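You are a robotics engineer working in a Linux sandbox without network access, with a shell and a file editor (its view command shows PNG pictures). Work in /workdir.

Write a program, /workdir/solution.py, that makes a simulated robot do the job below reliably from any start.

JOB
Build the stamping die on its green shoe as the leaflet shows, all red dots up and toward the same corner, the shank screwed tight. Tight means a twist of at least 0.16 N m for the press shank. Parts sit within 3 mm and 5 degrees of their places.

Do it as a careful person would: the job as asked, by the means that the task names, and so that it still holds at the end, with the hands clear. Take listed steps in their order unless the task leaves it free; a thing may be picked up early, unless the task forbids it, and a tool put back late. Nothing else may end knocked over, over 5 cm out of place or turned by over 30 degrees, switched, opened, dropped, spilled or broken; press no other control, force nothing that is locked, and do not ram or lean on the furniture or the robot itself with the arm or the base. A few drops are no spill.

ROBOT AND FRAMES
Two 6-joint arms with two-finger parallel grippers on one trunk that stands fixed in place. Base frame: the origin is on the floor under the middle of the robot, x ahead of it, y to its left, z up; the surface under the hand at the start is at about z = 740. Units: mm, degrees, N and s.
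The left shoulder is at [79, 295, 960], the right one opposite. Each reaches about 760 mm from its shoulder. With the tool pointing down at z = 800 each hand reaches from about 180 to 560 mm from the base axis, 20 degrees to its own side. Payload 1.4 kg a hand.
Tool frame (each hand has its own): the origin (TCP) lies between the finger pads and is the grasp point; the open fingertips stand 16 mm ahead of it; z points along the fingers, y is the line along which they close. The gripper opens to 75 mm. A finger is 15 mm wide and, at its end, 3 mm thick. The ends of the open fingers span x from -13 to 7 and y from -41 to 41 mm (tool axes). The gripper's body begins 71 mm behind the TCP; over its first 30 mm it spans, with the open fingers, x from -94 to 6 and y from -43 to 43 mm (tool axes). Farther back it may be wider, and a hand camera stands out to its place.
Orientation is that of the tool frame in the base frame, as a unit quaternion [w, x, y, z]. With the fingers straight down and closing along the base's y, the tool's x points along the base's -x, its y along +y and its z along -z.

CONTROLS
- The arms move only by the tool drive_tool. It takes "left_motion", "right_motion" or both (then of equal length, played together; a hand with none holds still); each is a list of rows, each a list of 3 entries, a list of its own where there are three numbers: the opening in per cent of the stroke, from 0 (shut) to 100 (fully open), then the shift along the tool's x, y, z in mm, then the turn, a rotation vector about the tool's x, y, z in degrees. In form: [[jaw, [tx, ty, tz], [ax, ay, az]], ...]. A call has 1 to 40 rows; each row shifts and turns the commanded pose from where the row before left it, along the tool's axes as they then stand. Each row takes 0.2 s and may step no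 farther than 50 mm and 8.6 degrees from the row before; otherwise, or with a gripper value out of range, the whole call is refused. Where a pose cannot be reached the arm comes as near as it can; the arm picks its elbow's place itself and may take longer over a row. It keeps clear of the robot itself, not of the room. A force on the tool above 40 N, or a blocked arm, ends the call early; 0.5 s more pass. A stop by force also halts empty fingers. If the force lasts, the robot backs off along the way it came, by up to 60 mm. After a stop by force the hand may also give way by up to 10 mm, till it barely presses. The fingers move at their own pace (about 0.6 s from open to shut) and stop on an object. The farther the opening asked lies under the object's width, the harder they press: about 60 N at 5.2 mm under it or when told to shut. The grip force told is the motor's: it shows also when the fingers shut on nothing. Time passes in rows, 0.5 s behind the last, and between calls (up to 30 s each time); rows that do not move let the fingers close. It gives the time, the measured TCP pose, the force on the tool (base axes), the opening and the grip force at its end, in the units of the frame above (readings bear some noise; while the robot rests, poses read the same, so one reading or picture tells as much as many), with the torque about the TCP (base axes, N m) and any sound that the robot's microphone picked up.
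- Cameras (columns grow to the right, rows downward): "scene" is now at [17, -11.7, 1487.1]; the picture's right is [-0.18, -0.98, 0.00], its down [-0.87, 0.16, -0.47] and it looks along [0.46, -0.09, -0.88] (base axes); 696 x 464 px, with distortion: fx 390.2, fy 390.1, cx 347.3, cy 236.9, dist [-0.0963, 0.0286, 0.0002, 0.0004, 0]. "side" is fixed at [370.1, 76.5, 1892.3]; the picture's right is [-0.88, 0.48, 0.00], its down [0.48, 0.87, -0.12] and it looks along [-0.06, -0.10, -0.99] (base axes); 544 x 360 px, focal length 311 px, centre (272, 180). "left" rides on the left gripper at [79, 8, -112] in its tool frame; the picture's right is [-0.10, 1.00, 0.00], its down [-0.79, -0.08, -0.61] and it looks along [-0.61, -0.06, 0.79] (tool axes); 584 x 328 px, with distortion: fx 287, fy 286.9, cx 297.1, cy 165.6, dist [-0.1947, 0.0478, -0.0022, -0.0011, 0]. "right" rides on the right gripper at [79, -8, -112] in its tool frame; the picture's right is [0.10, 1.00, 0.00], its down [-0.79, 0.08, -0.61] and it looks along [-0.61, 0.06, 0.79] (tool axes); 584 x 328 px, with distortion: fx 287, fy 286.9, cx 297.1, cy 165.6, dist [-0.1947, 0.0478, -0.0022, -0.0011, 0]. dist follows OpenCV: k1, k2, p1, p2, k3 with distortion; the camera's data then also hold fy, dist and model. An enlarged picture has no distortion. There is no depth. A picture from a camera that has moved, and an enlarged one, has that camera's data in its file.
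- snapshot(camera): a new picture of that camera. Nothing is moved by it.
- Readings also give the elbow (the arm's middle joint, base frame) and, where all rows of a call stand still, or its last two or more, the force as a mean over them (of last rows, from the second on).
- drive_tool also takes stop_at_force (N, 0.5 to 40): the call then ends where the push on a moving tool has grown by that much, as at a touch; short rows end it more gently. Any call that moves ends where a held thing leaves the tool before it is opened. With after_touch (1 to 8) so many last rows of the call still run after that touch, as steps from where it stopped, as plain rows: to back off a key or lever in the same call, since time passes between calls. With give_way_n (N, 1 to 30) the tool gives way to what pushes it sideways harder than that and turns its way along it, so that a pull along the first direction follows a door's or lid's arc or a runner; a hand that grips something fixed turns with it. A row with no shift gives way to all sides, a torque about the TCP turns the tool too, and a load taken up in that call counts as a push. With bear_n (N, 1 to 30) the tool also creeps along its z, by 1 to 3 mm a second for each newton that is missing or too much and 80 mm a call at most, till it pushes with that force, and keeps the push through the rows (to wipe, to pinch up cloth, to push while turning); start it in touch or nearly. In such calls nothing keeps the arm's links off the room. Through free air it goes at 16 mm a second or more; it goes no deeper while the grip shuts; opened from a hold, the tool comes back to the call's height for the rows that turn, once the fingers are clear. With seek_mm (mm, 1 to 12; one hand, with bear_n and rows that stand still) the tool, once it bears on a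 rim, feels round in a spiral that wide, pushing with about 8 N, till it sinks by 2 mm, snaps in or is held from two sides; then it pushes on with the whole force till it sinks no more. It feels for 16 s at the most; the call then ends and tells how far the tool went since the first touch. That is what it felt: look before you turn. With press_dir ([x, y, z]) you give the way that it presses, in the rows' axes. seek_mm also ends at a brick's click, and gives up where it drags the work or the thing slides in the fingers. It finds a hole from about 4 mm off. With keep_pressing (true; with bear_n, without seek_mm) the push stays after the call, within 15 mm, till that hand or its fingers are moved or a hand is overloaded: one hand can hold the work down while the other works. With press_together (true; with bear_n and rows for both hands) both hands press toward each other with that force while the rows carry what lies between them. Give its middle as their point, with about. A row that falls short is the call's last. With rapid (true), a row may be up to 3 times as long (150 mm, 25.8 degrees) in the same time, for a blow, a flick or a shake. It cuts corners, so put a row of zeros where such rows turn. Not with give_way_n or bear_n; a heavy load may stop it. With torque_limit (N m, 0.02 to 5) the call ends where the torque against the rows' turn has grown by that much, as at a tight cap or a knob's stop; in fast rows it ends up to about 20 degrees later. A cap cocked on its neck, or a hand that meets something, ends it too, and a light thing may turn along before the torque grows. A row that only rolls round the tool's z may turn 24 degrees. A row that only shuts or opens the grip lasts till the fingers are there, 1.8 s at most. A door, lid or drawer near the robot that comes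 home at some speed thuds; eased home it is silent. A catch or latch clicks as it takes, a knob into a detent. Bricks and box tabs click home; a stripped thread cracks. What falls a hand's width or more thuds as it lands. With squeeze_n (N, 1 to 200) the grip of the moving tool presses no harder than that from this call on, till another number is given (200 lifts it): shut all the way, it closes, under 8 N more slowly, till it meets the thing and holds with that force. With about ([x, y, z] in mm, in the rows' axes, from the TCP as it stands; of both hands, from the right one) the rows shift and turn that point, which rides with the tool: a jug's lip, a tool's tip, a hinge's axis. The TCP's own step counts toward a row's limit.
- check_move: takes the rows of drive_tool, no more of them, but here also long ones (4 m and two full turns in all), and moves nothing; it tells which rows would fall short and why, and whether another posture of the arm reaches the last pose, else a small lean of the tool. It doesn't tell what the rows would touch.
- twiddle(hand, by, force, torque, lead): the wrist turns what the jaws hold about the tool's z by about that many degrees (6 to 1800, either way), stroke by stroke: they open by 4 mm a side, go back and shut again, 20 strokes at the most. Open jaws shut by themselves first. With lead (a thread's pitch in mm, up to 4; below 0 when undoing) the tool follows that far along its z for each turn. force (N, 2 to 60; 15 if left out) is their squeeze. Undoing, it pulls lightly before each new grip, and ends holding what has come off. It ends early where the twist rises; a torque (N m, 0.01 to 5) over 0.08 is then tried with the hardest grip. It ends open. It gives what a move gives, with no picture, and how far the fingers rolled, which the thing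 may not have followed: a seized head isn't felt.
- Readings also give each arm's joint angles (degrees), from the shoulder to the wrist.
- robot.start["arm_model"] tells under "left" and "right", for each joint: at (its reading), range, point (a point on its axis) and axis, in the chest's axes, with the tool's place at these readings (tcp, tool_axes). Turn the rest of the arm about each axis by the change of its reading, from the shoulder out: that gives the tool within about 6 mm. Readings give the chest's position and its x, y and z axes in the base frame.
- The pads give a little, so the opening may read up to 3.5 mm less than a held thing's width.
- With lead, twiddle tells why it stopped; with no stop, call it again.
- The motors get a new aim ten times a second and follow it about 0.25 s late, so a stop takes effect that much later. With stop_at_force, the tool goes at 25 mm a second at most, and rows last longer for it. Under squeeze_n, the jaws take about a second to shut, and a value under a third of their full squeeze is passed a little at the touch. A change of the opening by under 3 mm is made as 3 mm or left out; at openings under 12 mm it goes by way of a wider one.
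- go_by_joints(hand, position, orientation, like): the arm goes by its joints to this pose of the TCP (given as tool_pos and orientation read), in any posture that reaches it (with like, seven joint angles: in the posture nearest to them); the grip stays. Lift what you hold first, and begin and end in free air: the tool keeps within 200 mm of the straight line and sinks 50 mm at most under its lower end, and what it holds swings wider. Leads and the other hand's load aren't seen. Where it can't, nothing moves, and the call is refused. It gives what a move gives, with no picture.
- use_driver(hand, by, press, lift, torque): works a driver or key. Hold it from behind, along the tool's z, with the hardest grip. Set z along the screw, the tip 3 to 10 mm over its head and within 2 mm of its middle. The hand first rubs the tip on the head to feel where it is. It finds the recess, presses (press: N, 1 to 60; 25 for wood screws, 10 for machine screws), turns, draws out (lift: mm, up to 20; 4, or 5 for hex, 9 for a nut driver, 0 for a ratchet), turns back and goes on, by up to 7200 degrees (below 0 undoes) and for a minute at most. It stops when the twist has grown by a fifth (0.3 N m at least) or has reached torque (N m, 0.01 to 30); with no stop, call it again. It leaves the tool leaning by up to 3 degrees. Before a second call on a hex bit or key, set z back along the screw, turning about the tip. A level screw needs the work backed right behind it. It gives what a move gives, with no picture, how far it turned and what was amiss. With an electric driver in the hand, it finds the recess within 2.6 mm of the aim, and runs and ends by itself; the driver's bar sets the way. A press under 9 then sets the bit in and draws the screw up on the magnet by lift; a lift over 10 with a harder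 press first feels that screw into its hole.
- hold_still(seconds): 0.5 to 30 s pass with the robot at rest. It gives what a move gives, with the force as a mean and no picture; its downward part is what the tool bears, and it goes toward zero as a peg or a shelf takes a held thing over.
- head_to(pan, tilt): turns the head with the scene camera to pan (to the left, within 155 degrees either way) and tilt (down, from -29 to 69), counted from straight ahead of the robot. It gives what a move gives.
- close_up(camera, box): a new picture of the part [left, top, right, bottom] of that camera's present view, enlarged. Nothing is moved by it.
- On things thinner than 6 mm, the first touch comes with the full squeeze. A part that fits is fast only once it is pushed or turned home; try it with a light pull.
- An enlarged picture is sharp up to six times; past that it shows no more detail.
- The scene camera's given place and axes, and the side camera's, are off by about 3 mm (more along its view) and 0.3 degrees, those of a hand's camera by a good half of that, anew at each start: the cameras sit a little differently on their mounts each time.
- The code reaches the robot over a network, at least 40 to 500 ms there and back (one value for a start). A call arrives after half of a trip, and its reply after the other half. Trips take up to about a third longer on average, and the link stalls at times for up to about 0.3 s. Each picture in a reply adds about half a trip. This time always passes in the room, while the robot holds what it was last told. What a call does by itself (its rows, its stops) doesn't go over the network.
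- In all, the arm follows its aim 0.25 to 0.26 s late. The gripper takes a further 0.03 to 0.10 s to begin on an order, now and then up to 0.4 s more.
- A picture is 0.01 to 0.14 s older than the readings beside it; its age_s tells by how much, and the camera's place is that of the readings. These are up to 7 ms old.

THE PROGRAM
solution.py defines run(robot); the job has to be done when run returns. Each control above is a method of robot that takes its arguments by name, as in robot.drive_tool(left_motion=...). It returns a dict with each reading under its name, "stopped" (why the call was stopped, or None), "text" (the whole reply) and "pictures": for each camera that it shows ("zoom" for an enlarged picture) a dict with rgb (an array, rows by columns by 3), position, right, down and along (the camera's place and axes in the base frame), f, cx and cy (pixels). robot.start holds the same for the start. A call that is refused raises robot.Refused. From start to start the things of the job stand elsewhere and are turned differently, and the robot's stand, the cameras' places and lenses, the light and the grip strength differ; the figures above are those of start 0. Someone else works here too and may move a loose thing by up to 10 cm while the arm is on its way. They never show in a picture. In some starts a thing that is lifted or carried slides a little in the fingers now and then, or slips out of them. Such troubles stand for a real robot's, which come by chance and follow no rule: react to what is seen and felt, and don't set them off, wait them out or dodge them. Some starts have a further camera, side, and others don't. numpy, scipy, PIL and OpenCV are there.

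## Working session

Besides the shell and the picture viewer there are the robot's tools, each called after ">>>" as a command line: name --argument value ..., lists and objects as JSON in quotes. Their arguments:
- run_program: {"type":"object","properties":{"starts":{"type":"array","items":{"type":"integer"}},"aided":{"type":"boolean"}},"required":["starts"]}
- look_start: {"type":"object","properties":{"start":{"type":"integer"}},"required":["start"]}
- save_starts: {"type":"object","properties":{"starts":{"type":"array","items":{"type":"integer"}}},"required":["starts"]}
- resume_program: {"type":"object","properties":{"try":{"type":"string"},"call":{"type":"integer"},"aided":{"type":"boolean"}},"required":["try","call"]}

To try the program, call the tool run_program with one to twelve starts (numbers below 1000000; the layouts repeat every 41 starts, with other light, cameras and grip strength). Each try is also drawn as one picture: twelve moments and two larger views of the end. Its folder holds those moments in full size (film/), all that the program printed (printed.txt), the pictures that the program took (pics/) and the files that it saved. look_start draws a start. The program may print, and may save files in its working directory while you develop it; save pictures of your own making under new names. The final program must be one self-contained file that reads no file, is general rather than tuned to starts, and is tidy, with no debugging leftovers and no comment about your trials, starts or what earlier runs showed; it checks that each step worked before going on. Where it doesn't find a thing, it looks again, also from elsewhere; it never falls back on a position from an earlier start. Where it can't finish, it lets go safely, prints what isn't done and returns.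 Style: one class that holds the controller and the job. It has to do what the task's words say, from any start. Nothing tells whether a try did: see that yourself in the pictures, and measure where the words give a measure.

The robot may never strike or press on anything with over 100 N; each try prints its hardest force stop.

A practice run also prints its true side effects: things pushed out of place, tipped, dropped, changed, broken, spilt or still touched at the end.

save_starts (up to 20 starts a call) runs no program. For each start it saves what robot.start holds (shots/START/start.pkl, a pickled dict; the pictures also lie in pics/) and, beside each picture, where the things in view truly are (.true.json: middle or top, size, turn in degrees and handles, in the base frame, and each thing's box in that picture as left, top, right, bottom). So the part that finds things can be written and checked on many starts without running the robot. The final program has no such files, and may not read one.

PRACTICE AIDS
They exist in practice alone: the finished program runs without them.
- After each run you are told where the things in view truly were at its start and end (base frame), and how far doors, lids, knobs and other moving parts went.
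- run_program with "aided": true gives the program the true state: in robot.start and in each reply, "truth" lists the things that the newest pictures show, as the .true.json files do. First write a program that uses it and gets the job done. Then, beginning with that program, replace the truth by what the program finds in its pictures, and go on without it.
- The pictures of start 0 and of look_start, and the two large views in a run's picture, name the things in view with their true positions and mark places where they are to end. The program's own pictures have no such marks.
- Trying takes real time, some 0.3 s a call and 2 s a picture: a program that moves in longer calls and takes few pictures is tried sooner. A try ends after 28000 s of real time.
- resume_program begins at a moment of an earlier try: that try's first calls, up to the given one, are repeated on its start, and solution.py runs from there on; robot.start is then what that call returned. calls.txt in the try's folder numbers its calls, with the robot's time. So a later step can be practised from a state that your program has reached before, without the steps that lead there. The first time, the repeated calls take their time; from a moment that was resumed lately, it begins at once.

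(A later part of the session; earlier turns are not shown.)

>>> run_program --starts '[170,171,172,173,174,175,176,177,178,179,180,181]'

```text
start 170: the program ran to its end; ended at 1171 s after 589 calls; force stops 0; side effects: none; picture: runs/064_start170/film.png
truly, at the start (base frame, mm): die shoe middle [429.0, -268.0, 756.0], turned 171.0 degrees; die insert middle [265.0, -420.0, 750.0], turned -165.0 degrees; guide pillar middle [425.0, -482.0, 802.0], turned -92.0 degrees; strip guide middle [282.0, -186.0, 747.0], turned 176.0 degrees; die spring middle [257.0, -244.0, 756.0], turned 101.0 degrees; guide pillar middle [424.0, -532.0, 802.0], turned -92.0 degrees; strip guide middle [194.0, -46.0, 747.0], turned 70.0 degrees; die spring middle [560.0, -559.0, 756.0], turned -74.0 degrees; stripper plate middle [266.0, 57.0, 744.0], turned -92.0 degrees; punch plate middle [405.0, 158.0, 746.0], turned -131.0 degrees; round punch middle [423.0, -582.0, 775.0], turned -92.0 degrees; square punch middle [217.0, -527.0, 769.0], turned 153.0 degrees; top plate middle [481.0, -82.0, 749.0], turned 65.0 degrees; press shank middle [424.0, -397.0, 753.0], turned 40.0 degrees; shank rest middle [330.0, -590.0, 745.0], turned -90.0 degrees; tool block middle [423.0, -557.0, 755.0], turned -92.0 degrees
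truly, at the end (base frame, mm): die shoe middle [429.0, -268.0, 756.0], turned 171.0 degrees; die insert middle [429.0, -269.0, 764.0], turned 171.0 degrees; guide pillar middle [487.0, -277.0, 802.0], turned -157.0 degrees; strip guide middle [433.0, -240.0, 771.0], turned 171.0 degrees; die spring middle [486.0, -277.0, 802.0], turned -45.0 degrees; guide pillar middle [372.0, -258.0, 802.0], turned -98.0 degrees; strip guide middle [424.0, -296.0, 771.0], turned -9.0 degrees; die spring middle [372.0, -258.0, 802.0], turned -100.0 degrees; stripper plate middle [429.0, -268.0, 782.0], turned 170.0 degrees; punch plate middle [430.0, -267.0, 824.0], turned 170.0 degrees; round punch middle [445.0, -270.0, 810.0], turned 141.0 degrees; square punch middle [417.0, -266.0, 810.0], turned 170.0 degrees; top plate middle [430.0, -267.0, 839.0], turned -9.0 degrees; press shank middle [430.0, -267.0, 865.0], turned 70.0 degrees; shank rest middle [330.0, -589.0, 745.0], turned -90.0 degrees; tool block middle [423.0, -557.0, 755.0], turned -92.0 degrees
Setback: the guide isn't where it was.
The die is built.

start 171: the program ran to its end; ended at 1182 s after 534 calls; force stops 0; side effects: none; picture: runs/064_start171/film.png
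truly, at the start (base frame, mm): die shoe middle [353.0, -205.0, 756.0], turned -87.0 degrees; die insert middle [246.0, -172.0, 750.0], turned 166.0 degrees; guide pillar middle [495.0, -390.0, 802.0], turned -92.0 degrees; strip guide middle [450.0, -130.0, 747.0], turned -64.0 degrees; die spring middle [340.0, -643.0, 756.0], turned -123.0 degrees; guide pillar middle [494.0, -440.0, 802.0], turned -92.0 degrees; strip guide middle [218.0, -76.0, 747.0], turned -177.0 degrees; die spring middle [380.0, -329.0, 756.0], turned -9.0 degrees; stripper plate middle [247.0, 102.0, 744.0], turned 101.0 degrees; punch plate middle [361.0, 111.0, 746.0], turned -89.0 degrees; round punch middle [492.0, -490.0, 775.0], turned -92.0 degrees; square punch middle [502.0, -239.0, 769.0], turned -53.0 degrees; top plate middle [472.0, 17.0, 749.0], turned -105.0 degrees; press shank middle [317.0, -352.0, 753.0], turned -84.0 degrees; tool block middle [493.0, -465.0, 755.0], turned -92.0 degrees; shank rest middle [330.0, -540.0, 745.0], turned -90.0 degrees
truly, at the end (base frame, mm): die shoe middle [353.0, -205.0, 756.0], turned -87.0 degrees; die insert middle [353.0, -205.0, 764.0], turned -87.0 degrees; guide pillar middle [351.0, -147.0, 802.0], turned -130.0 degrees; strip guide middle [324.0, -206.0, 771.0], turned -87.0 degrees; die spring middle [355.0, -263.0, 802.0], turned 149.0 degrees; guide pillar middle [355.0, -263.0, 802.0], turned -87.0 degrees; strip guide middle [382.0, -204.0, 771.0], turned 93.0 degrees; die spring middle [351.0, -148.0, 802.0], turned -83.0 degrees; stripper plate middle [353.0, -205.0, 782.0], turned -88.0 degrees; punch plate middle [353.0, -206.0, 824.0], turned -88.0 degrees; round punch middle [353.0, -190.0, 810.0], turned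 150.0 degrees; square punch middle [354.0, -218.0, 810.0], turned -88.0 degrees; top plate middle [353.0, -205.0, 839.0], turned -88.0 degrees; press shank middle [353.0, -205.0, 865.0], turned -48.0 degrees; shank rest middle [332.0, -540.0, 745.0], turned -90.0 degrees
The die is built.

start 172: the program ran to its end; ended at 1270 s after 583 calls; force stops 0; side effects: none; picture: runs/064_start172/film.png
truly, at the start (base frame, mm): die shoe middle [428.0, -135.0, 756.0], turned -42.0 degrees; die insert middle [239.0, -4.0, 750.0], turned 60.0 degrees; guide pillar middle [460.0, -371.0, 802.0], turned -89.0 degrees; strip guide middle [259.0, -165.0, 747.0], turned -88.0 degrees; die spring middle [342.0, -260.0, 756.0], turned -86.0 degrees; guide pillar middle [461.0, -421.0, 802.0], turned -89.0 degrees; strip guide middle [267.0, -255.0, 747.0], turned -89.0 degrees; die spring middle [393.0, -420.0, 756.0], turned 154.0 degrees; stripper plate middle [288.0, 133.0, 744.0], turned 139.0 degrees; punch plate middle [410.0, 150.0, 746.0], turned -90.0 degrees; round punch middle [462.0, -471.0, 775.0], turned -89.0 degrees; square punch middle [547.0, -455.0, 769.0], turned 1.0 degrees; top plate middle [539.0, 184.0, 749.0], turned -70.0 degrees; press shank middle [579.0, -225.0, 753.0], turned 129.0 degrees; shank rest middle [380.0, -490.0, 745.0], turned -90.0 degrees; tool block middle [461.0, -446.0, 755.0], turned -89.0 degrees
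truly, at the end (base frame, mm): die shoe middle [428.0, -135.0, 756.0], turned -42.0 degrees; die insert middle [428.0, -134.0, 764.0], turned -43.0 degrees; guide pillar middle [470.0, -174.0, 802.0], turned -44.0 degrees; strip guide middle [447.0, -113.0, 771.0], turned -43.0 degrees; die spring middle [470.0, -174.0, 802.0], turned -128.0 degrees; guide pillar middle [385.0, -95.0, 802.0], turned -41.0 degrees; strip guide middle [408.0, -157.0, 771.0], turned -43.0 degrees; die spring middle [385.0, -95.0, 802.0], turned 111.0 degrees; stripper plate middle [428.0, -135.0, 782.0], turned -43.0 degrees; punch plate middle [427.0, -134.0, 824.0], turned -43.0 degrees; round punch middle [415.0, -124.0, 810.0], turned -74.0 degrees; square punch middle [436.0, -143.0, 810.0], turned -43.0 degrees; top plate middle [427.0, -134.0, 839.0], turned 137.0 degrees; press shank middle [427.0, -134.0, 865.0], turned 131.0 degrees; shank rest middle [381.0, -489.0, 745.0], turned -90.0 degrees; tool block middle [461.0, -446.0, 755.0], turned -89.0 degrees
Setback: the top plate isn't where it was.
The die is built.

start 173: the program ran to its end; ended at 5470 s after 1457 calls; force stops 1, the hardest at 40 N; side effects: none; picture: runs/064_start173/film.png
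truly, at the start (base frame, mm): die shoe middle [417.0, -205.0, 756.0], turned -6.0 degrees; die insert middle [262.0, -112.0, 750.0], turned 7.0 degrees; guide pillar middle [472.0, -358.0, 802.0], turned -92.0 degrees; strip guide middle [440.0, -88.0, 747.0], turned 105.0 degrees; die spring middle [315.0, -310.0, 756.0], turned -24.0 degrees; guide pillar middle [470.0, -408.0, 802.0], turned -92.0 degrees; strip guide middle [367.0, -2.0, 747.0], turned -170.0 degrees; die spring middle [318.0, -468.0, 756.0], turned -69.0 degrees; stripper plate middle [259.0, 181.0, 744.0], turned 104.0 degrees; punch plate middle [443.0, 148.0, 746.0], turned 113.0 degrees; round punch middle [469.0, -458.0, 775.0], turned -92.0 degrees; square punch middle [539.0, -346.0, 769.0], turned -155.0 degrees; top plate middle [631.0, 144.0, 749.0], turned -175.0 degrees; press shank middle [231.0, -259.0, 753.0], turned 150.0 degrees; shank rest middle [380.0, -440.0, 745.0], turned -90.0 degrees; tool block middle [470.0, -433.0, 755.0], turned -92.0 degrees
truly, at the end (base frame, mm): die shoe middle [417.0, -205.0, 756.0], turned -6.0 degrees; die insert middle [417.0, -205.0, 764.0], turned -6.0 degrees; guide pillar middle [476.0, -211.0, 802.0], turned -6.0 degrees; strip guide middle [413.0, -233.0, 771.0], turned -6.0 degrees; die spring middle [475.0, -211.0, 802.0], turned 15.0 degrees; guide pillar middle [361.0, -197.0, 802.0], turned 0.0 degrees; strip guide middle [420.0, -176.0, 771.0], turned 174.0 degrees; die spring middle [360.0, -197.0, 802.0], turned 57.0 degrees; stripper plate middle [418.0, -205.0, 782.0], turned -7.0 degrees; punch plate middle [418.0, -204.0, 824.0], turned -8.0 degrees; round punch middle [403.0, -202.0, 811.0], turned -158.0 degrees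; square punch middle [430.0, -206.0, 810.0], turned 173.0 degrees; top plate middle [419.0, -204.0, 839.0], turned 172.0 degrees; press shank middle [58.0, -201.0, 59.0], turned 157.0 degrees; shank rest middle [380.0, -440.0, 745.0], turned -90.0 degrees; tool block middle [470.0, -433.0, 755.0], turned -92.0 degrees
Setback: the stripper slipped out of the fingers.
Setback: the shank slipped out of the fingers.
Setback: the shank can't be found.
Setback: the shank can't be found.
Setback: the shank can't be found.
Setback: the shank can't be found.
Setback: the shank can't be found.
Setback: the shank isn't where it was.
Setback: the shank can't be found.
Setback: the shank can't be found.
Setback: the shank can't be found.
Setback: the shank can't be found.
Setback: the shank can't be found.
Setback: the shank can't be found.
Setback: the shank can't be found.
Setback: the shank can't be found.
Setback: the shank isn't where it was.
Setback: the shank isn't where it was.
Setback: the shank can't be found.
Setback: the shank can't be found.
Setback: the shank can't be found.
Setback: the shank can't be found.
Setback: the shank isn't where it was.
Setback: the shank can't be found.
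Setback: the shank can't be found.
Setback: the shank can't be found.
Setback: the shank can't be found.
Setback: the shank can't be found.
Setback: the shank can't be found.
Setback: the shank can't be found.
Not done: screw the shank tight, square up the stack, put the shank's rest back.

start 174: the program ran to its end; ended at 1355 s after 615 calls; force stops 0; side effects: none; picture: runs/064_start174/film.png
truly, at the start (base frame, mm): die shoe middle [387.0, -126.0, 756.0], turned -75.0 degrees; die insert middle [259.0, -221.0, 750.0], turned -174.0 degrees; guide pillar middle [506.0, -324.0, 802.0], turned -90.0 degrees; strip guide middle [502.0, -111.0, 747.0], turned 49.0 degrees; die spring middle [432.0, -286.0, 756.0], turned 64.0 degrees; guide pillar middle [506.0, -374.0, 802.0], turned -90.0 degrees; strip guide middle [387.0, 12.0, 747.0], turned 160.0 degrees; die spring middle [263.0, -343.0, 756.0], turned -23.0 degrees; stripper plate middle [293.0, 174.0, 744.0], turned -62.0 degrees; punch plate middle [417.0, 131.0, 746.0], turned 77.0 degrees; round punch middle [506.0, -424.0, 775.0], turned -90.0 degrees; square punch middle [517.0, -196.0, 769.0], turned 84.0 degrees; top plate middle [542.0, 75.0, 749.0], turned 90.0 degrees; press shank middle [350.0, -310.0, 753.0], turned 91.0 degrees; shank rest middle [380.0, -440.0, 745.0], turned -90.0 degrees; tool block middle [506.0, -399.0, 755.0], turned -90.0 degrees
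truly, at the end (base frame, mm): die shoe middle [387.0, -126.0, 756.0], turned -75.0 degrees; die insert middle [386.0, -126.0, 764.0], turned -75.0 degrees; guide pillar middle [372.0, -69.0, 802.0], turned 139.0 degrees; strip guide middle [415.0, -118.0, 771.0], turned -75.0 degrees; die spring middle [372.0, -69.0, 802.0], turned -10.0 degrees; guide pillar middle [402.0, -181.0, 802.0], turned -74.0 degrees; strip guide middle [359.0, -134.0, 771.0], turned 105.0 degrees; die spring middle [402.0, -181.0, 802.0], turned -127.0 degrees; stripper plate middle [387.0, -125.0, 782.0], turned -75.0 degrees; punch plate middle [387.0, -125.0, 824.0], turned -75.0 degrees; round punch middle [382.0, -109.0, 810.0], turned 120.0 degrees; square punch middle [390.0, -136.0, 810.0], turned 105.0 degrees; top plate middle [387.0, -125.0, 839.0], turned 106.0 degrees; press shank middle [387.0, -125.0, 865.0], turned -62.0 degrees; shank rest middle [384.0, -441.0, 745.0], turned -90.0 degrees
The die is built.

start 175: the program did not end by itself; ended at 15 s after 14 calls; force stops 0; side effects: none; picture: runs/064_start175/film.png
truly, at the start (base frame, mm): die shoe middle [467.0, -161.0, 756.0], turned -176.0 degrees; die insert middle [481.0, -26.0, 750.0], turned -100.0 degrees; guide pillar middle [555.0, -460.0, 802.0], turned -85.0 degrees; strip guide middle [605.0, -98.0, 747.0], turned 128.0 degrees; die spring middle [553.0, -289.0, 756.0], turned -102.0 degrees; guide pillar middle [560.0, -509.0, 802.0], turned -85.0 degrees; strip guide middle [467.0, -363.0, 747.0], turned -39.0 degrees; die spring middle [420.0, -289.0, 756.0], turned -64.0 degrees; stripper plate middle [387.0, 159.0, 744.0], turned -125.0 degrees; punch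 plate middle [502.0, 117.0, 746.0], turned -89.0 degrees; round punch middle [564.0, -559.0, 775.0], turned -85.0 degrees; square punch middle [474.0, -465.0, 769.0], turned -75.0 degrees; top plate middle [610.0, 56.0, 749.0], turned 70.0 degrees; press shank middle [667.0, -538.0, 753.0], turned -83.0 degrees; shank rest middle [480.0, -540.0, 745.0], turned -90.0 degrees; tool block middle [562.0, -534.0, 755.0], turned -85.0 degrees
truly, at the end (base frame, mm): die shoe middle [467.0, -161.0, 756.0], turned -176.0 degrees; die insert middle [481.0, -26.0, 750.0], turned -100.0 degrees; guide pillar middle [555.0, -460.0, 802.0], turned -85.0 degrees; strip guide middle [605.0, -98.0, 747.0], turned 128.0 degrees; die spring middle [553.0, -289.0, 756.0], turned -102.0 degrees; guide pillar middle [560.0, -509.0, 802.0], turned -85.0 degrees; strip guide middle [467.0, -363.0, 747.0], turned -39.0 degrees; die spring middle [420.0, -289.0, 756.0], turned -64.0 degrees; stripper plate middle [387.0, 159.0, 744.0], turned -125.0 degrees; punch plate middle [502.0, 117.0, 746.0], turned -89.0 degrees; round punch middle [564.0, -559.0, 775.0], turned -85.0 degrees; square punch middle [474.0, -465.0, 769.0], turned -75.0 degrees; top plate middle [610.0, 56.0, 749.0], turned 70.0 degrees; press shank middle [667.0, -538.0, 753.0], turned -83.0 degrees

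start 176: the program ran to its end; ended at 1348 s after 590 calls; force stops 0; side effects: none; picture: runs/064_start176/film.png
truly, at the start (base frame, mm): die shoe middle [404.0, -183.0, 756.0], turned -123.0 degrees; die insert middle [378.0, -21.0, 750.0], turned -32.0 degrees; guide pillar middle [538.0, -304.0, 802.0], turned -88.0 degrees; strip guide middle [544.0, -214.0, 747.0], turned 24.0 degrees; die spring middle [665.0, -389.0, 756.0], turned 72.0 degrees; guide pillar middle [540.0, -354.0, 802.0], turned -88.0 degrees; strip guide middle [468.0, -18.0, 747.0], turned -23.0 degrees; die spring middle [311.0, -470.0, 756.0], turned 102.0 degrees; stripper plate middle [373.0, 232.0, 744.0], turned 52.0 degrees; punch plate middle [530.0, 166.0, 746.0], turned -92.0 degrees; round punch middle [541.0, -404.0, 775.0], turned -88.0 degrees; square punch middle [428.0, -343.0, 769.0], turned -144.0 degrees; top plate middle [581.0, -81.0, 749.0], turned 115.0 degrees; press shank middle [607.0, -547.0, 753.0], turned -31.0 degrees; shank rest middle [430.0, -490.0, 745.0], turned -90.0 degrees; tool block middle [540.0, -379.0, 755.0], turned -88.0 degrees
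truly, at the end (base frame, mm): die shoe middle [404.0, -183.0, 756.0], turned -123.0 degrees; die insert middle [405.0, -183.0, 764.0], turned -124.0 degrees; guide pillar middle [438.0, -135.0, 802.0], turned 87.0 degrees; strip guide middle [429.0, -199.0, 771.0], turned -124.0 degrees; die spring middle [372.0, -230.0, 802.0], turned 53.0 degrees; guide pillar middle [372.0, -231.0, 802.0], turned 88.0 degrees; strip guide middle [381.0, -167.0, 771.0], turned -123.0 degrees; die spring middle [438.0, -135.0, 802.0], turned 24.0 degrees; stripper plate middle [405.0, -183.0, 782.0], turned -124.0 degrees; punch plate middle [405.0, -183.0, 824.0], turned -125.0 degrees; round punch middle [414.0, -169.0, 810.0], turned -64.0 degrees; square punch middle [398.0, -193.0, 810.0], turned -125.0 degrees; top plate middle [405.0, -183.0, 839.0], turned 55.0 degrees; press shank middle [405.0, -183.0, 865.0], turned -107.0 degrees; shank rest middle [431.0, -491.0, 745.0], turned -90.0 degrees
Setback: the guide isn't where it was.
The die is built.

start 177: the program did not end by itself; ended at 11 s after 14 calls; force stops 0; side effects: none; picture: runs/064_start177/film.png
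truly, at the start (base frame, mm): die shoe middle [451.0, -103.0, 756.0], turned -122.0 degrees; die insert middle [206.0, -158.0, 750.0], turned -64.0 degrees; guide pillar middle [469.0, -249.0, 802.0], turned -96.0 degrees; strip guide middle [324.0, -203.0, 747.0], turned 62.0 degrees; die spring middle [290.0, -109.0, 756.0], turned -108.0 degrees; guide pillar middle [464.0, -299.0, 802.0], turned -96.0 degrees; strip guide middle [347.0, 46.0, 747.0], turned -92.0 degrees; die spring middle [180.0, -254.0, 756.0], turned -78.0 degrees; stripper plate middle [229.0, 289.0, 744.0], turned -125.0 degrees; punch plate middle [222.0, 68.0, 746.0], turned 69.0 degrees; round punch middle [459.0, -349.0, 775.0], turned -96.0 degrees; square punch middle [642.0, -316.0, 769.0], turned 42.0 degrees; top plate middle [446.0, 143.0, 749.0], turned -88.0 degrees; press shank middle [533.0, -497.0, 753.0], turned -74.0 degrees; shank rest middle [330.0, -390.0, 745.0], turned -90.0 degrees; tool block middle [462.0, -324.0, 755.0], turned -96.0 degrees
truly, at the end (base frame, mm): die shoe middle [451.0, -103.0, 756.0], turned -122.0 degrees; die insert middle [206.0, -158.0, 750.0], turned -64.0 degrees; guide pillar middle [469.0, -249.0, 802.0], turned -96.0 degrees; strip guide middle [324.0, -203.0, 747.0], turned 62.0 degrees; die spring middle [290.0, -109.0, 756.0], turned -108.0 degrees; guide pillar middle [464.0, -299.0, 802.0], turned -96.0 degrees; strip guide middle [347.0, 46.0, 747.0], turned -92.0 degrees; die spring middle [180.0, -254.0, 756.0], turned -78.0 degrees; stripper plate middle [229.0, 289.0, 744.0], turned -125.0 degrees; punch plate middle [222.0, 68.0, 746.0], turned 69.0 degrees; round punch middle [459.0, -349.0, 775.0], turned -96.0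 degrees; square punch middle [642.0, -316.0, 769.0], turned 42.0 degrees; top plate middle [446.0, 143.0, 749.0], turned -88.0 degrees; press shank middle [533.0, -497.0, 753.0], turned -74.0 degrees; shank rest middle [330.0, -390.0, 745.0], turned -90.0 degrees

start 178: the program ran to its end; ended at 1411 s after 571 calls; force stops 0; side effects: none; picture: runs/064_start178/film.png
truly, at the start (base frame, mm): die shoe middle [264.0, -346.0, 756.0], turned -12.0 degrees; die insert middle [334.0, -187.0, 750.0], turned -162.0 degrees; guide pillar middle [430.0, -414.0, 802.0], turned -93.0 degrees; strip guide middle [461.0, -176.0, 747.0], turned -15.0 degrees; die spring middle [549.0, -496.0, 756.0], turned -13.0 degrees; guide pillar middle [428.0, -464.0, 802.0], turned -93.0 degrees; strip guide middle [214.0, -15.0, 747.0], turned -168.0 degrees; die spring middle [288.0, -572.0, 756.0], turned 43.0 degrees; stripper plate middle [297.0, -75.0, 744.0], turned 0.0 degrees; punch plate middle [225.0, 161.0, 746.0], turned -110.0 degrees; round punch middle [425.0, -514.0, 775.0], turned -93.0 degrees; square punch middle [624.0, -547.0, 769.0], turned -161.0 degrees; top plate middle [597.0, 137.0, 749.0], turned -49.0 degrees; press shank middle [199.0, -497.0, 753.0], turned 130.0 degrees; shank rest middle [330.0, -490.0, 745.0], turned -90.0 degrees; tool block middle [427.0, -489.0, 755.0], turned -93.0 degrees
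truly, at the end (base frame, mm): die shoe middle [264.0, -345.0, 756.0], turned -12.0 degrees; die insert middle [263.0, -345.0, 764.0], turned -12.0 degrees; guide pillar middle [207.0, -333.0, 802.0], turned -142.0 degrees; strip guide middle [258.0, -373.0, 771.0], turned 168.0 degrees; die spring middle [207.0, -333.0, 802.0], turned 64.0 degrees; guide pillar middle [320.0, -358.0, 802.0], turned -11.0 degrees; strip guide middle [269.0, -317.0, 771.0], turned -12.0 degrees; die spring middle [320.0, -357.0, 802.0], turned 29.0 degrees; stripper plate middle [263.0, -346.0, 782.0], turned -12.0 degrees; punch plate middle [263.0, -345.0, 824.0], turned -13.0 degrees; round punch middle [248.0, -341.0, 810.0], turned -28.0 degrees; square punch middle [275.0, -348.0, 810.0], turned 168.0 degrees; top plate middle [263.0, -345.0, 839.0], turned 168.0 degrees; press shank middle [263.0, -345.0, 865.0], turned 11.0 degrees; shank rest middle [329.0, -489.0, 745.0], turned -90.0 degrees; tool block middle [426.0, -489.0, 755.0], turned -93.0 degrees
The die is built.

start 179: the program ran to its end; ended at 1240 s after 601 calls; force stops 0; side effects: none; picture: runs/064_start179/film.png
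truly, at the start (base frame, mm): die shoe middle [466.0, -327.0, 756.0], turned -99.0 degrees; die insert middle [415.0, -185.0, 750.0], turned 145.0 degrees; guide pillar middle [539.0, -476.0, 802.0], turned -85.0 degrees; strip guide middle [253.0, -215.0, 747.0], turned 102.0 degrees; die spring middle [350.0, -283.0, 756.0], turned 44.0 degrees; guide pillar middle [544.0, -526.0, 802.0], turned -85.0 degrees; strip guide middle [515.0, -178.0, 747.0], turned -2.0 degrees; die spring middle [240.0, -567.0, 756.0], turned 123.0 degrees; stripper plate middle [334.0, 104.0, 744.0], turned 97.0 degrees; punch plate middle [292.0, -86.0, 746.0], turned -55.0 degrees; round punch middle [548.0, -576.0, 775.0], turned -85.0 degrees; square punch middle [436.0, -701.0, 769.0], turned 27.0 degrees; top plate middle [457.0, 7.0, 749.0], turned -95.0 degrees; press shank middle [356.0, -369.0, 753.0], turned 150.0 degrees; shank rest middle [380.0, -590.0, 745.0], turned -90.0 degrees; tool block middle [546.0, -551.0, 755.0], turned -85.0 degrees
truly, at the end (base frame, mm): die shoe middle [466.0, -327.0, 756.0], turned -99.0 degrees; die insert middle [466.0, -327.0, 764.0], turned -99.0 degrees; guide pillar middle [476.0, -270.0, 802.0], turned -52.0 degrees; strip guide middle [495.0, -332.0, 771.0], turned 81.0 degrees; die spring middle [456.0, -384.0, 802.0], turned -56.0 degrees; guide pillar middle [457.0, -384.0, 802.0], turned -179.0 degrees; strip guide middle [437.0, -323.0, 771.0], turned -100.0 degrees; die spring middle [476.0, -269.0, 802.0], turned -27.0 degrees; stripper plate middle [466.0, -327.0, 782.0], turned -99.0 degrees; punch plate middle [466.0, -326.0, 824.0], turned -100.0 degrees; round punch middle [469.0, -310.0, 810.0], turned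 20.0 degrees; square punch middle [464.0, -338.0, 810.0], turned 80.0 degrees; top plate middle [467.0, -326.0, 839.0], turned -99.0 degrees; press shank middle [467.0, -326.0, 865.0], turned 84.0 degrees; shank rest middle [378.0, -592.0, 745.0], turned -90.0 degrees
Setback: the stripper isn't where it was.
Setback: the shank can't be made out over its seat.
The die is built.

start 180: the program ran to its end; ended at 1184 s after 605 calls; force stops 0; side effects: none; picture: runs/064_start180/film.png
truly, at the start (base frame, mm): die shoe middle [537.0, -174.0, 756.0], turned -87.0 degrees; die insert middle [374.0, -107.0, 750.0], turned -175.0 degrees; guide pillar middle [495.0, -331.0, 802.0], turned -89.0 degrees; strip guide middle [495.0, 0.0, 747.0], turned -132.0 degrees; die spring middle [389.0, -299.0, 756.0], turned 21.0 degrees; guide pillar middle [496.0, -381.0, 802.0], turned -89.0 degrees; strip guide middle [297.0, -76.0, 747.0], turned -118.0 degrees; die spring middle [596.0, -345.0, 756.0], turned 104.0 degrees; stripper plate middle [340.0, 56.0, 744.0], turned -103.0 degrees; punch plate middle [386.0, 233.0, 746.0], turned 55.0 degrees; round punch middle [497.0, -431.0, 775.0], turned -89.0 degrees; square punch middle [453.0, -334.0, 769.0], turned -172.0 degrees; top plate middle [533.0, 182.0, 749.0], turned -101.0 degrees; press shank middle [679.0, -327.0, 753.0], turned 15.0 degrees; shank rest middle [430.0, -440.0, 745.0], turned -90.0 degrees; tool block middle [497.0, -406.0, 755.0], turned -89.0 degrees
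truly, at the end (base frame, mm): die shoe middle [537.0, -174.0, 756.0], turned -87.0 degrees; die insert middle [537.0, -174.0, 764.0], turned -87.0 degrees; guide pillar middle [540.0, -232.0, 802.0], turned -87.0 degrees; strip guide middle [566.0, -172.0, 771.0], turned -87.0 degrees; die spring middle [535.0, -116.0, 802.0], turned -97.0 degrees; guide pillar middle [535.0, -116.0, 802.0], turned -86.0 degrees; strip guide middle [508.0, -175.0, 771.0], turned -87.0 degrees; die spring middle [540.0, -233.0, 802.0], turned -16.0 degrees; stripper plate middle [538.0, -174.0, 782.0], turned -87.0 degrees; punch plate middle [537.0, -174.0, 824.0], turned -88.0 degrees; round punch middle [537.0, -159.0, 810.0], turned 17.0 degrees; square punch middle [538.0, -186.0, 810.0], turned 92.0 degrees; top plate middle [537.0, -174.0, 839.0], turned 92.0 degrees; press shank middle [537.0, -174.0, 865.0], turned -124.0 degrees; shank rest middle [431.0, -441.0, 745.0], turned -90.0 degrees
The die is built.

start 181: the program ran to its end; ended at 1138 s after 543 calls; force stops 0; side effects: none; picture: runs/064_start181/film.png
truly, at the start (base frame, mm): die shoe middle [474.0, -255.0, 756.0], turned -16.0 degrees; die insert middle [306.0, -59.0, 750.0], turned 35.0 degrees; guide pillar middle [505.0, -434.0, 802.0], turned -93.0 degrees; strip guide middle [257.0, -289.0, 747.0], turned 173.0 degrees; die spring middle [321.0, -506.0, 756.0], turned -157.0 degrees; guide pillar middle [502.0, -484.0, 802.0], turned -93.0 degrees; strip guide middle [408.0, -126.0, 747.0], turned -158.0 degrees; die spring middle [324.0, -144.0, 756.0], turned -4.0 degrees; stripper plate middle [299.0, 114.0, 744.0], turned -107.0 degrees; punch plate middle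 [415.0, 33.0, 746.0], turned 70.0 degrees; round punch middle [499.0, -534.0, 775.0], turned -93.0 degrees; square punch middle [326.0, -316.0, 769.0], turned 105.0 degrees; top plate middle [543.0, -68.0, 749.0], turned -80.0 degrees; press shank middle [629.0, -475.0, 753.0], turned -158.0 degrees; shank rest middle [380.0, -540.0, 745.0], turned -90.0 degrees; tool block middle [501.0, -509.0, 755.0], turned -93.0 degrees
truly, at the end (base frame, mm): die shoe middle [474.0, -255.0, 756.0], turned -16.0 degrees; die insert middle [473.0, -255.0, 764.0], turned -16.0 degrees; guide pillar middle [418.0, -238.0, 802.0], turned -164.0 degrees; strip guide middle [482.0, -226.0, 771.0], turned 164.0 degrees; die spring middle [530.0, -271.0, 802.0], turned -54.0 degrees; guide pillar middle [529.0, -271.0, 802.0], turned -75.0 degrees; strip guide middle [466.0, -283.0, 771.0], turned 164.0 degrees; die spring middle [417.0, -239.0, 802.0], turned -20.0 degrees; stripper plate middle [473.0, -255.0, 782.0], turned -16.0 degrees; punch plate middle [473.0, -255.0, 824.0], turned -17.0 degrees; round punch middle [459.0, -250.0, 810.0], turned -92.0 degrees; square punch middle [485.0, -258.0, 810.0], turned 163.0 degrees; top plate middle [473.0, -255.0, 839.0], turned -16.0 degrees; press shank middle [473.0, -255.0, 865.0], turned 53.0 degrees; shank rest middle [381.0, -540.0, 745.0], turned -90.0 degrees
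The die is built.
```

```bash
cd /workdir && for s in 175 177; do echo == $s; ls -la --time-style=full-iso runs/064_start$s | head -20; cat runs/064_start$s/printed.txt; cat runs/064_start$s/calls.txt | cut -c1-150; cat runs/064_start$s/log.txt | cut -c1-200; done; for s in 170 171 172 173 174 176 178 179 180 181; do echo $s $(grep -a real runs/064_start$s/log.txt | tail -1) $(stat -c %y runs/064_start$s/log.txt); done; free -m; nproc; df -h /workdir | tail -1; ps aux --sort=-%cpu | head -5
```

```text
== 175
total 6672
drwxr-xr-x   4 agent agent    4096 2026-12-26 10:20:29.883558641 +0000 .
drwxr-xr-x 206 agent agent   12288 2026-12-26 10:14:47.203544187 +0000 ..
-rw-r--r--   1 agent agent     256 1970-01-01 00:00:00.000000000 +0000 calls.txt
drwxr-xr-x   2 agent agent    4096 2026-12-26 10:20:29.667558632 +0000 film
-rw-r--r--   1 agent agent  941731 1970-01-01 00:00:00.000000000 +0000 film.png
-rw-r--r--   1 agent agent     225 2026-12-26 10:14:58.227544652 +0000 log.txt
-rw-r--r--   1 agent agent  296864 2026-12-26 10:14:52.567544414 +0000 look001.pkl
-rw-r--r--   1 agent agent  236405 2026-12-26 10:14:53.773839851 +0000 look002.pkl
-rw-r--r--   1 agent agent 2233324 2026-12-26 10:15:07.739545054 +0000 over14.png
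drwxr-xr-x   2 agent agent    4096 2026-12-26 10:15:06.283610809 +0000 pics
-rw-r--r--   1 agent agent       0 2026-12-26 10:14:47.663544207 +0000 printed.txt
-rw-r--r--   1 agent agent     232 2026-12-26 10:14:47.239872218 +0000 solution.py
-rw-r--r--   1 agent agent 3078444 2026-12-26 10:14:54.763544506 +0000 state3.pkl
1 0.2 s close_up
2 0.8 s close_up
3 2.4 s head_to
4 6.4 s drive_tool
5 11.2 s drive_tool
6 11.6 s close_up
7 12.0 s close_up
8 12.4 s close_up
9 12.8 s close_up
10 13.3 s close_up
11 13.8 s close_up
12 14.2 s close_up
13 14.7 s close_up
14 15.1 s close_up
   2.4 MARK recover 3
   6.4    . r 16 miss [-0.43 0.57 -0.81 | 0.21 0.15 0.18] F [0.0, -1.4, 0.2] Tz 0.04 gap 74.90 0.00 
  11.2    . l 20 miss [-0.93 -0.37 -0.01 | -0.12 0.21 0.22] F [0.2, 0.6, 0.4] Tz 0.01 gap 74.90 0.10 
== 177
total 6860
drwxr-xr-x   4 agent agent    4096 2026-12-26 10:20:25.379558451 +0000 .
drwxr-xr-x 206 agent agent   12288 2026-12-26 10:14:47.203544187 +0000 ..
-rw-r--r--   1 agent agent     254 1970-01-01 00:00:00.000000000 +0000 calls.txt
drwxr-xr-x   2 agent agent    4096 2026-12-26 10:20:25.211558444 +0000 film
-rw-r--r--   1 agent agent  919752 1970-01-01 00:00:00.000000000 +0000 film.png
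-rw-r--r--   1 agent agent     722 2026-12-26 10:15:09.463545126 +0000 log.txt
-rw-r--r--   1 agent agent  277187 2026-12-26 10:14:02.953038181 +0000 look001.pkl
-rw-r--r--   1 agent agent  291003 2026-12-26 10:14:03.631888277 +0000 look002.pkl
-rw-r--r--   1 agent agent 2409120 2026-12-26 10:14:14.399542804 +0000 over14.png
drwxr-xr-x   2 agent agent    4096 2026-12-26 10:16:16.367547948 +0000 pics
-rw-r--r--   1 agent agent       0 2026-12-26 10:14:01.594883030 +0000 printed.txt
-rw-r--r--   1 agent agent     232 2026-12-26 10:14:01.249292353 +0000 solution.py
-rw-r--r--   1 agent agent 3078442 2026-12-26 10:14:04.255042513 +0000 state3.pkl
1 0.1 s close_up
2 0.3 s close_up
3 1.6 s head_to
4 5.4 s drive_tool
5 9.8 s drive_tool
6 9.8 s close_up
7 10.0 s close_up
8 10.1 s close_up
9 10.2 s close_up
10 10.3 s close_up
11 10.4 s close_up
12 10.5 s close_up
13 10.7 s close_up
14 10.8 s close_up
   1.6 MARK recover 3
   5.4    . r 16 miss [-0.43 0.87 -0.71 | -0.03 0.06 0.19] F [0.4, 0.5, -0.8] Tz 0.05 gap 74.90 0.00 
   9.8    . l 19 miss [0.17 0.33 -0.01 | 0.11 0.12 0.30] F [0.0, 0.0, 0.7] Tz 0.03 gap 74.90 0.10 
   9.8 seek leaflet 0.67 [651.25 -37.7  867.6 ] [-0.87  0.    0.5 ]
   9.8 seek block 0.77 [ 466.72 -328.81  755.  ] [0. 0. 1.]
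   9.8 seek shoe 0.75 [ 455.79 -105.62  756.5 ] [0. 0. 1.]
   9.8 seek top plate 0.87 [450.57 142.02 749.  ] [0. 0. 1.]
   9.8 seek punch plate 0.74 [224.98  66.26 746.  ] [0. 0. 1.]
   9.8 seek stripper 0.86 [231.6  289.07 744.  ] [0. 0. 1.]
   9.8 seek insert 0.67 [ 208.91 -160.91  750.  ] [0. 0. 1.]
   9.8 seek square punch 0.71 [ 650.26 -322.12  769.5 ] [0. 0. 1.]
170 1170.4 real 1971.10 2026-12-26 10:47:41.207627448 +0000
171 1181.2 real 2023.65 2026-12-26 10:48:05.159628458 +0000
172 1269.2 real 2083.03 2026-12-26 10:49:04.139630946 +0000
173 5469.9 real 9549.63 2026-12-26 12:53:11.811945076 +0000
174 1354.1 real 2200.71 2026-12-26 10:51:00.923635871 +0000
176 1346.8 real 2064.12 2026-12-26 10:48:25.688702634 +0000
178 1410.1 real 2132.25 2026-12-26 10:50:23.495634293 +0000
179 1239.7 real 2037.37 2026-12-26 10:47:59.632337757 +0000
180 1183.8 real 1969.22 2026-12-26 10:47:08.631626074 +0000
181 1137.8 real 1908.34 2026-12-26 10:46:39.399624841 +0000
               total        used        free      shared  buff/cache   available
Mem:            3984         452        2720          13        1108        3532
Swap:              0           0           0
2
/dev/vda        252G   44G   38G  55% /
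USER       PID %CPU %MEM    VSZ   RSS TTY      STAT START   TIME COMMAND
agent    20177  4.7  0.0   5712  2880 ?        S    12:57   0:00 bash /dev/fd/3
root     20007  0.8  0.0      0     0 ?        I    12:56   0:00 [kworker/0:2-cgroup_pidlist_destroy]
root         1  0.7  0.3  67396 15276 ?        S<Ll Dec25   9:31 /process_api --firecracker-init --addr 0.0.0.0:2024 --max-ws-buffer-size 32768 --block-local-connections --log-vsock-port 5002 --control-vsock-port 5001 --listen-vsock-port 2024 --tcp-readiness-only --auth-required
```

```bash
cd /workdir && grep -a -n -E "SETBACK|MARK|plan " runs/064_start173/log.txt | cut -c1-170 | sed -n 1,200p | grep -a -n -B12 -A6 "shank slipped" | head -40; L=$(grep -a -n "shank slipped" runs/064_start173/log.txt | head -1 | cut -d: -f1); sed -n "$((L-40)),$((L+25))p" runs/064_start173/log.txt | cut -c1-190
```

```text
29-513: 873.0 MARK round punch 387
30-514: 873.0 plan round punch 1.27 None None
31-549: 923.9 MARK square punch 411
32-550: 923.9 plan square punch 0.89 None None
33-589: 968.8 MARK top plate 439
34-590: 968.8 plan top plate inf (np.float64(1.9322521234329906), 'left', array([457.77,  31.86, 740.  ])) None
35-609:1016.2 MARK top plate 457
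36-610:1016.2 plan top plate 0.30 None None
37-644:1070.8 MARK shank 484
38-645:1070.8 plan shank inf (np.float64(4.124656514609315), 'right', array([ 296.52, -232.26,  754.9 ])) None
39-665:1137.3 MARK shank 503
40-666:1137.3 plan shank 3.55 (np.float64(3.9639952878187508), 'right', array([ 282.06, -255.77,  754.9 ])) None
41:679:1176.3 SETBACK the shank slipped out of the fingers
42-680:1176.3 MARK recover 515
43-724:1375.4 MARK shank 552
44-725:1375.4 SETBACK the shank can't be found
45-726:1375.4 MARK recover 552
46-769:1562.8 MARK shank 588
47-770:1562.8 SETBACK the shank can't be found
1066.6 error [-0.46 -0.05 0.85 | -0.13 -0.05 0.13]
1068.8    . r 1 miss [-1.99 0.13 2.55 | 0.13 0.12 -0.02] F [-1.8, -0.8, 0.7] Tz 0.01 gap 63.10 0.10 
1070.8    . r 6 miss [0.00 0.30 -2.13 | 0.01 0.23 0.11] F [-2.2, 0.0, -0.9] Tz 0.00 gap 63.10 0.10 
1070.8   look 192 top plate [0.8  0.93 0.84] f 285 rel [-0.82 0.19 1.92 | 0.44 0.24 0.26] 
1070.8 error [-1.14 0.49 2.19 | 0.21 0.03 -0.03]
1070.8 MARK shank 484
1070.8 plan shank inf (np.float64(4.124656514609315), 'right', array([ 296.52, -232.26,  754.9 ])) None
1097.4    . r 17 miss [1.09 -0.88 1.63 | -0.21 0.25 0.12] F [0.4, -1.3, -0.1] Tz 0.01 gap 63.10 0.10 
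1098.9    . r 1 miss [1.40 -0.19 1.65 | 0.13 0.10 0.04] F [0.0, 0.2, -0.6] Tz 0.05 gap 36.90 0.10 
1105.9    . r 29 miss [-1.07 0.41 0.73 | -0.23 -0.22 -0.15] F [-0.3, 0.6, 1.0] Tz 0.00 gap 36.90 0.10 
1105.9   look 193 shank [0.74 0.74 0.57] f 507 rel [-0.62 -0.96 -2.35 | -0.35 -0.25 0.14] 
1109.2    . r 4 miss [1.06 0.10 0.32 | 0.07 0.17 -0.04] F [0.7, 0.6, 0.0] Tz -0.02 gap 36.90 0.10 
1109.2   look 194 shank [0.71 0.71 0.56] f 594 rel [-0.02 -0.66 -0.01 | 0.18 0.16 0.08] 
1113.2    . r 6 miss [-0.15 -1.39 -0.16 | -0.15 0.02 0.20] F [0.2, 0.0, 0.8] Tz 0.00 gap 36.90 0.00 
1113.2   look 195 shank [0.72 0.72 0.33] f 530 rel [0.19 -0.53 -0.06 | -0.07 -0.13 0.08] 
1115.4    . r 1 miss [0.07 -0.83 -0.06 | -0.16 0.02 0.20] F [-1.5, -0.8, 0.7] Tz 0.00 gap 25.50 59.70 
1117.6    . r 7 miss [0.40 0.73 -1.95 | 0.05 -0.10 0.00] F [0.4, 0.6, -2.2] Tz 0.02 gap 25.50 59.50 
1117.6   hold 196 shank 0.83 [-0.04 0.13 -0.09 | -0.04 0.21 0.28]
1128.7    . r 37 miss [-2.78 -1.76 1.02 | -0.37 0.59 0.16] F [0.6, 0.2, -1.1] Tz 0.01 gap 25.50 60.30 
1128.7   hold 197 shank 0.90 [0.05 -0.03 -0.01 | 0.01 0.08 -0.06]
1130.9    . r 3 miss [0.45 0.20 -0.86 | -0.07 0.01 0.24] F [-0.8, -1.3, -1.4] Tz 0.01 gap 25.50 60.30 
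1132.9    . r 7 miss [0.04 0.09 20.95 | 0.63 0.12 -0.27] F [-2.2, -4.0, 12.2] Tz -0.03 gap 25.50 60.00 stopped in row 4 (right hand): the force on the tool changed by as much as was asked; t
1134.0    . r 1 miss [-1.14 -0.18 0.74 | -0.01 0.33 0.09] F [-8.6, -7.4, 30.6] Tz -0.10 gap 25.50 59.80 
1135.2    . r 1 miss [0.80 0.36 1.06 | 0.52 0.02 0.05] F [-1.1, -5.0, 10.8] Tz 0.06 gap 35.30 0.00 stopped in row 1 (right hand): the force on the tool passed its limit at 40 N (the readings
1137.3    . r 6 miss [-1.91 0.72 -1.33 | -0.03 -0.01 0.00] F [0.3, 0.3, -0.6] Tz 0.00 gap 32.30 0.10 
1137.3   look 198 shank [0.83 0.83 0.6 ] f 545 rel [-0.29 -2.48 0.15 | 0.19 -0.28 0.22] 
1137.3 MARK shank 503
1137.3 plan shank 3.55 (np.float64(3.9639952878187508), 'right', array([ 282.06, -255.77,  754.9 ])) None
1153.2    . r 20 miss [1.04 0.58 2.58 | -0.11 0.00 -0.21] F [0.0, 0.6, 0.1] Tz 0.01 gap 32.30 0.00 
1154.7    . r 1 miss [1.21 0.39 2.45 | -0.20 0.09 -0.21] F [-0.5, 0.3, -0.4] Tz 0.01 gap 37.20 0.10 
1162.0    . r 31 miss [-2.33 -0.90 0.39 | 0.34 -0.02 -0.15] F [0.5, -0.6, -0.2] Tz -0.05 gap 37.20 0.00 
1162.0   look 199 shank [0.8  0.8  0.36] f 683 rel [0.55 -0.95 1.74 | 0.26 -0.29 -0.15] 
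1164.5    . r 4 miss [-0.12 0.77 -1.20 | -0.19 0.21 0.34] F [-0.5, -0.1, -0.2] Tz 0.00 gap 37.20 0.00 
1164.5   look 200 shank [0.83 0.83 0.31] f 635 rel [0.44 -0.35 -0.29 | 0.17 -0.01 0.03] 
1167.3    . r 6 miss [0.14 0.18 -0.21 | -0.18 0.03 0.06] F [0.2, 0.7, 0.9] Tz -0.03 gap 37.20 0.10 
1167.3   look 201 shank [0.82 0.82 0.21] f 521 rel [-0.06 -0.29 0.10 | -0.04 -0.07 0.01] 
1169.2    . r 1 miss [0.38 -0.69 -0.13 | -0.07 0.09 -0.04] F [0.0, 1.4, 0.7] Tz 0.00 gap 24.70 60.20 
1171.5    . r 7 miss [1.12 2.19 -3.93 | 0.83 -0.34 -0.07] F [-0.3, 0.2, -2.3] Tz 0.02 gap 24.70 59.90 
1171.5   hold 202 shank 0.85 [0.46 0.19 0.22 | -0.05 -0.50 0.09]
1176.3    . r 38 miss [-83.35 176.79 134.07 | -20.09 81.08 80.97] F [-0.8, -0.1, -0.4] Tz 0.00 gap 0.00 44.00 stopped in row 14 (right hand): the held thing left the tool; the commanded pose
1176.3 SETBACK the shank slipped out of the fingers
1176.3 MARK recover 515
1177.7    . r 1 miss [-0.08 -0.11 -0.08 | -0.10 -0.05 0.00] F [0.8, 0.4, 0.1] Tz -0.01 gap 31.90 0.10  heard: thud
1183.2    . r 23 miss [-0.41 -0.62 -0.14 | -0.04 0.04 0.11] F [0.6, -1.6, 0.3] Tz -0.01 gap 31.90 0.20  heard: thud
1183.2 seek shank 0.41 [ 472.05 -760.09  753.75] [ 0.1   0.99 -0.05]
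1183.2 seek shank 0.41 [ 472.05 -760.09  753.75] [ 0.1   0.99 -0.05]
1199.8    . r 16 miss [0.54 0.25 0.90 | 0.21 -0.33 -0.29] F [0.7, -0.2, 1.0] Tz -0.01 gap 74.50 0.00 
1199.8 seek shank 0.26 [ 328.91 -224.8   761.53] [-0.57 -0.02  0.82]
1199.8 seek askew shank 0.40 [ 335.24 -206.77  797.41] [ 0.51  0.   -0.86]
1199.8 seek shank 0.41 [ 472.05 -760.09  753.75] [ 0.1   0.99 -0.05]
1199.8 seek askew shank 0.48 [ 342.63 -183.32  792.93] [ 0.37  0.6  -0.71]
1230.1    . r 11 miss [0.67 -0.77 0.25 | -0.27 0.23 0.24] F [0.5, -0.2, -0.9] Tz 0.00 gap 74.50 0.20 
1230.1 seek shank 0.52 [ 175.68 -252.55  753.75] [ 0.05 -1.   -0.05]
1230.1 seek askew shank 0.42 [ 319.54 -237.68  799.45] [ 0.31  0.2  -0.93]
1249.5    . r 34 miss [-1.00 1.40 0.54 | -0.02 0.14 -0.30] F [1.3, 0.0, 0.2] Tz 0.02 gap 74.50 0.00 
1249.5 seek shank 0.43 [ 176.66 -170.31  753.75] [ 0.06 -1.   -0.05]
1249.5 seek askew shank 0.39 [ 341.73 -194.39  801.44] [ 0.19  0.92 -0.33]
1266.5    . r 29 miss [3.24 0.40 -0.59 | 0.34 -0.37 0.25] F [0.2, 0.9, -1.2] Tz -0.02 gap 74.50 0.10 
1266.5 seek shank 0.39 [ 363.89 -430.19  761.53] [-0.57  0.01  0.82]
1266.5 seek askew shank 0.38 [ 366.66 -430.21  762.34] [-0.62 -0.04  0.78]
1271.8    . r 7 miss [0.65 -1.96 1.18 | -0.29 0.33 -0.20] F [-0.6, -1.3, 0.4] Tz -0.05 gap 74.50 0.10 
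1279.6    . l 33 miss [0.07 0.15 0.70 | -0.24 -0.19 0.33] F [1.3, 0.3, -0.1] Tz 0.02 gap 74.90 0.00 
1279.6 seek shank 0.42 [180.07 262.45 753.75] [ 0.02  1.   -0.05]
1279.6 seek askew shank 0.40 [179.05 262.25 754.24] [ 0.02  1.   -0.06]
1289.4    . l 33 miss [1.89 -0.65 0.97 | 0.20 0.24 -0.67] F [1.3, 0.5, -0.3] Tz -0.02 gap 74.90 0.10 
1292.3    . r 10 miss [0.29 1.57 -0.37 | 0.02 -0.17 0.11] F [-1.5, 1.3, -1.8] Tz -0.03 gap 74.50 0.00 
```

```bash
cd /workdir; for d in runs/05[0-9]_* runs/06*_*; do n=$(grep -a -c "can't be found" $d/printed.txt 2>/dev/null); [ "${n:-0}" -gt 0 ] && echo $d $n "$(tail -1 $d/printed.txt)" "setbacks $(grep -a -c Setback $d/printed.txt)"; done; echo; for d in runs/05[0-9]_* runs/06*_*; do echo $(grep -a -c Setback $d/printed.txt 2>/dev/null); done | sort -n | uniq -c; cat off2.py | head -50; cat t_reg.py
```

```text
runs/055_start151 1 The die is built. setbacks 24
runs/058_start166 12 Not done: screw the shank tight, square up the stack, put the shank's rest back. setbacks 33
runs/064_start173 24 Not done: screw the shank tight, square up the stack, put the shank's rest back. setbacks 30

     31 0
     23 1
      7 2
      6 3
      4 4
      2 6
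      1 8
      1 24
      2 30
      1 33
      1 34
from devb import *
import glob,re
def load_look(run,n):
    things,arms,arm,points,png,d=pickle.load(open(f'runs/{run}/look{n:03d}.pkl','rb'))
    for t in things: t.shape=SHAPES[t.kind]
    mount=Frame(np.eye(4),kind='mount')
    v=View(dict(rgb=cv2.imdecode(png,1),**d),arm.camera,[arm.fingers,mount,*things])
    return v,things,arm
def load_over(run,state,over):
    b=Dev.__new__(Dev); restore(b,f'{run}/state{state}.pkl'); b.note=lambda *a:print(*a)
    rgb=np.ascontiguousarray(cv2.imread(f'runs/{run}/over{over}.png')[...,::-1])
    return b,View(dict(rgb=rgb,f=1000,cx=1000,cy=620),Frame(b.head),[b.mount,*b.things])
from off2 import *
import sys,os
from multiprocessing import Pool
def one(d):
    run=os.path.basename(d)
    sts=sorted(int(re.search(r'state(\d+)',f).group(1)) for f in glob.glob(d+'/state*.pkl'))
    ovs=sorted(int(re.search(r'over(\d+)',f).group(1)) for f in glob.glob(d+'/over*.png'))
    st=[s for s in sts if s>=ovs[0]][0]
    b,v=load_over(run,st,ovs[0])
    ref=[(t.kind,t.middle()) for t in b.things if t.parent is None]
    scores=[]
    b.note=lambda *a: scores.append((a[1],a[2]))
    b.missing,b.things=b.things+b.missing,[]
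    v.blockers=[b.mount]
    b.seek(v,0,[t for t in b.missing if not t.place],plain=True)
    bad=[(t.kind,t.middle()) for t in b.things if t.parent is None and min([norm(p-t.middle()) for k,p in ref if k==t.kind]+[999])>12]
    return run,' '.join(f'{k[:3]}{s:.2f}'.replace('0.','') for k,s in scores),bad,[t.kind for t in b.missing]
with Pool(8) as p:
    for r in p.imap(one,sorted(glob.glob('runs/039_*')+glob.glob('runs/043_*')+glob.glob('runs/045_*'))): print(*r)
```

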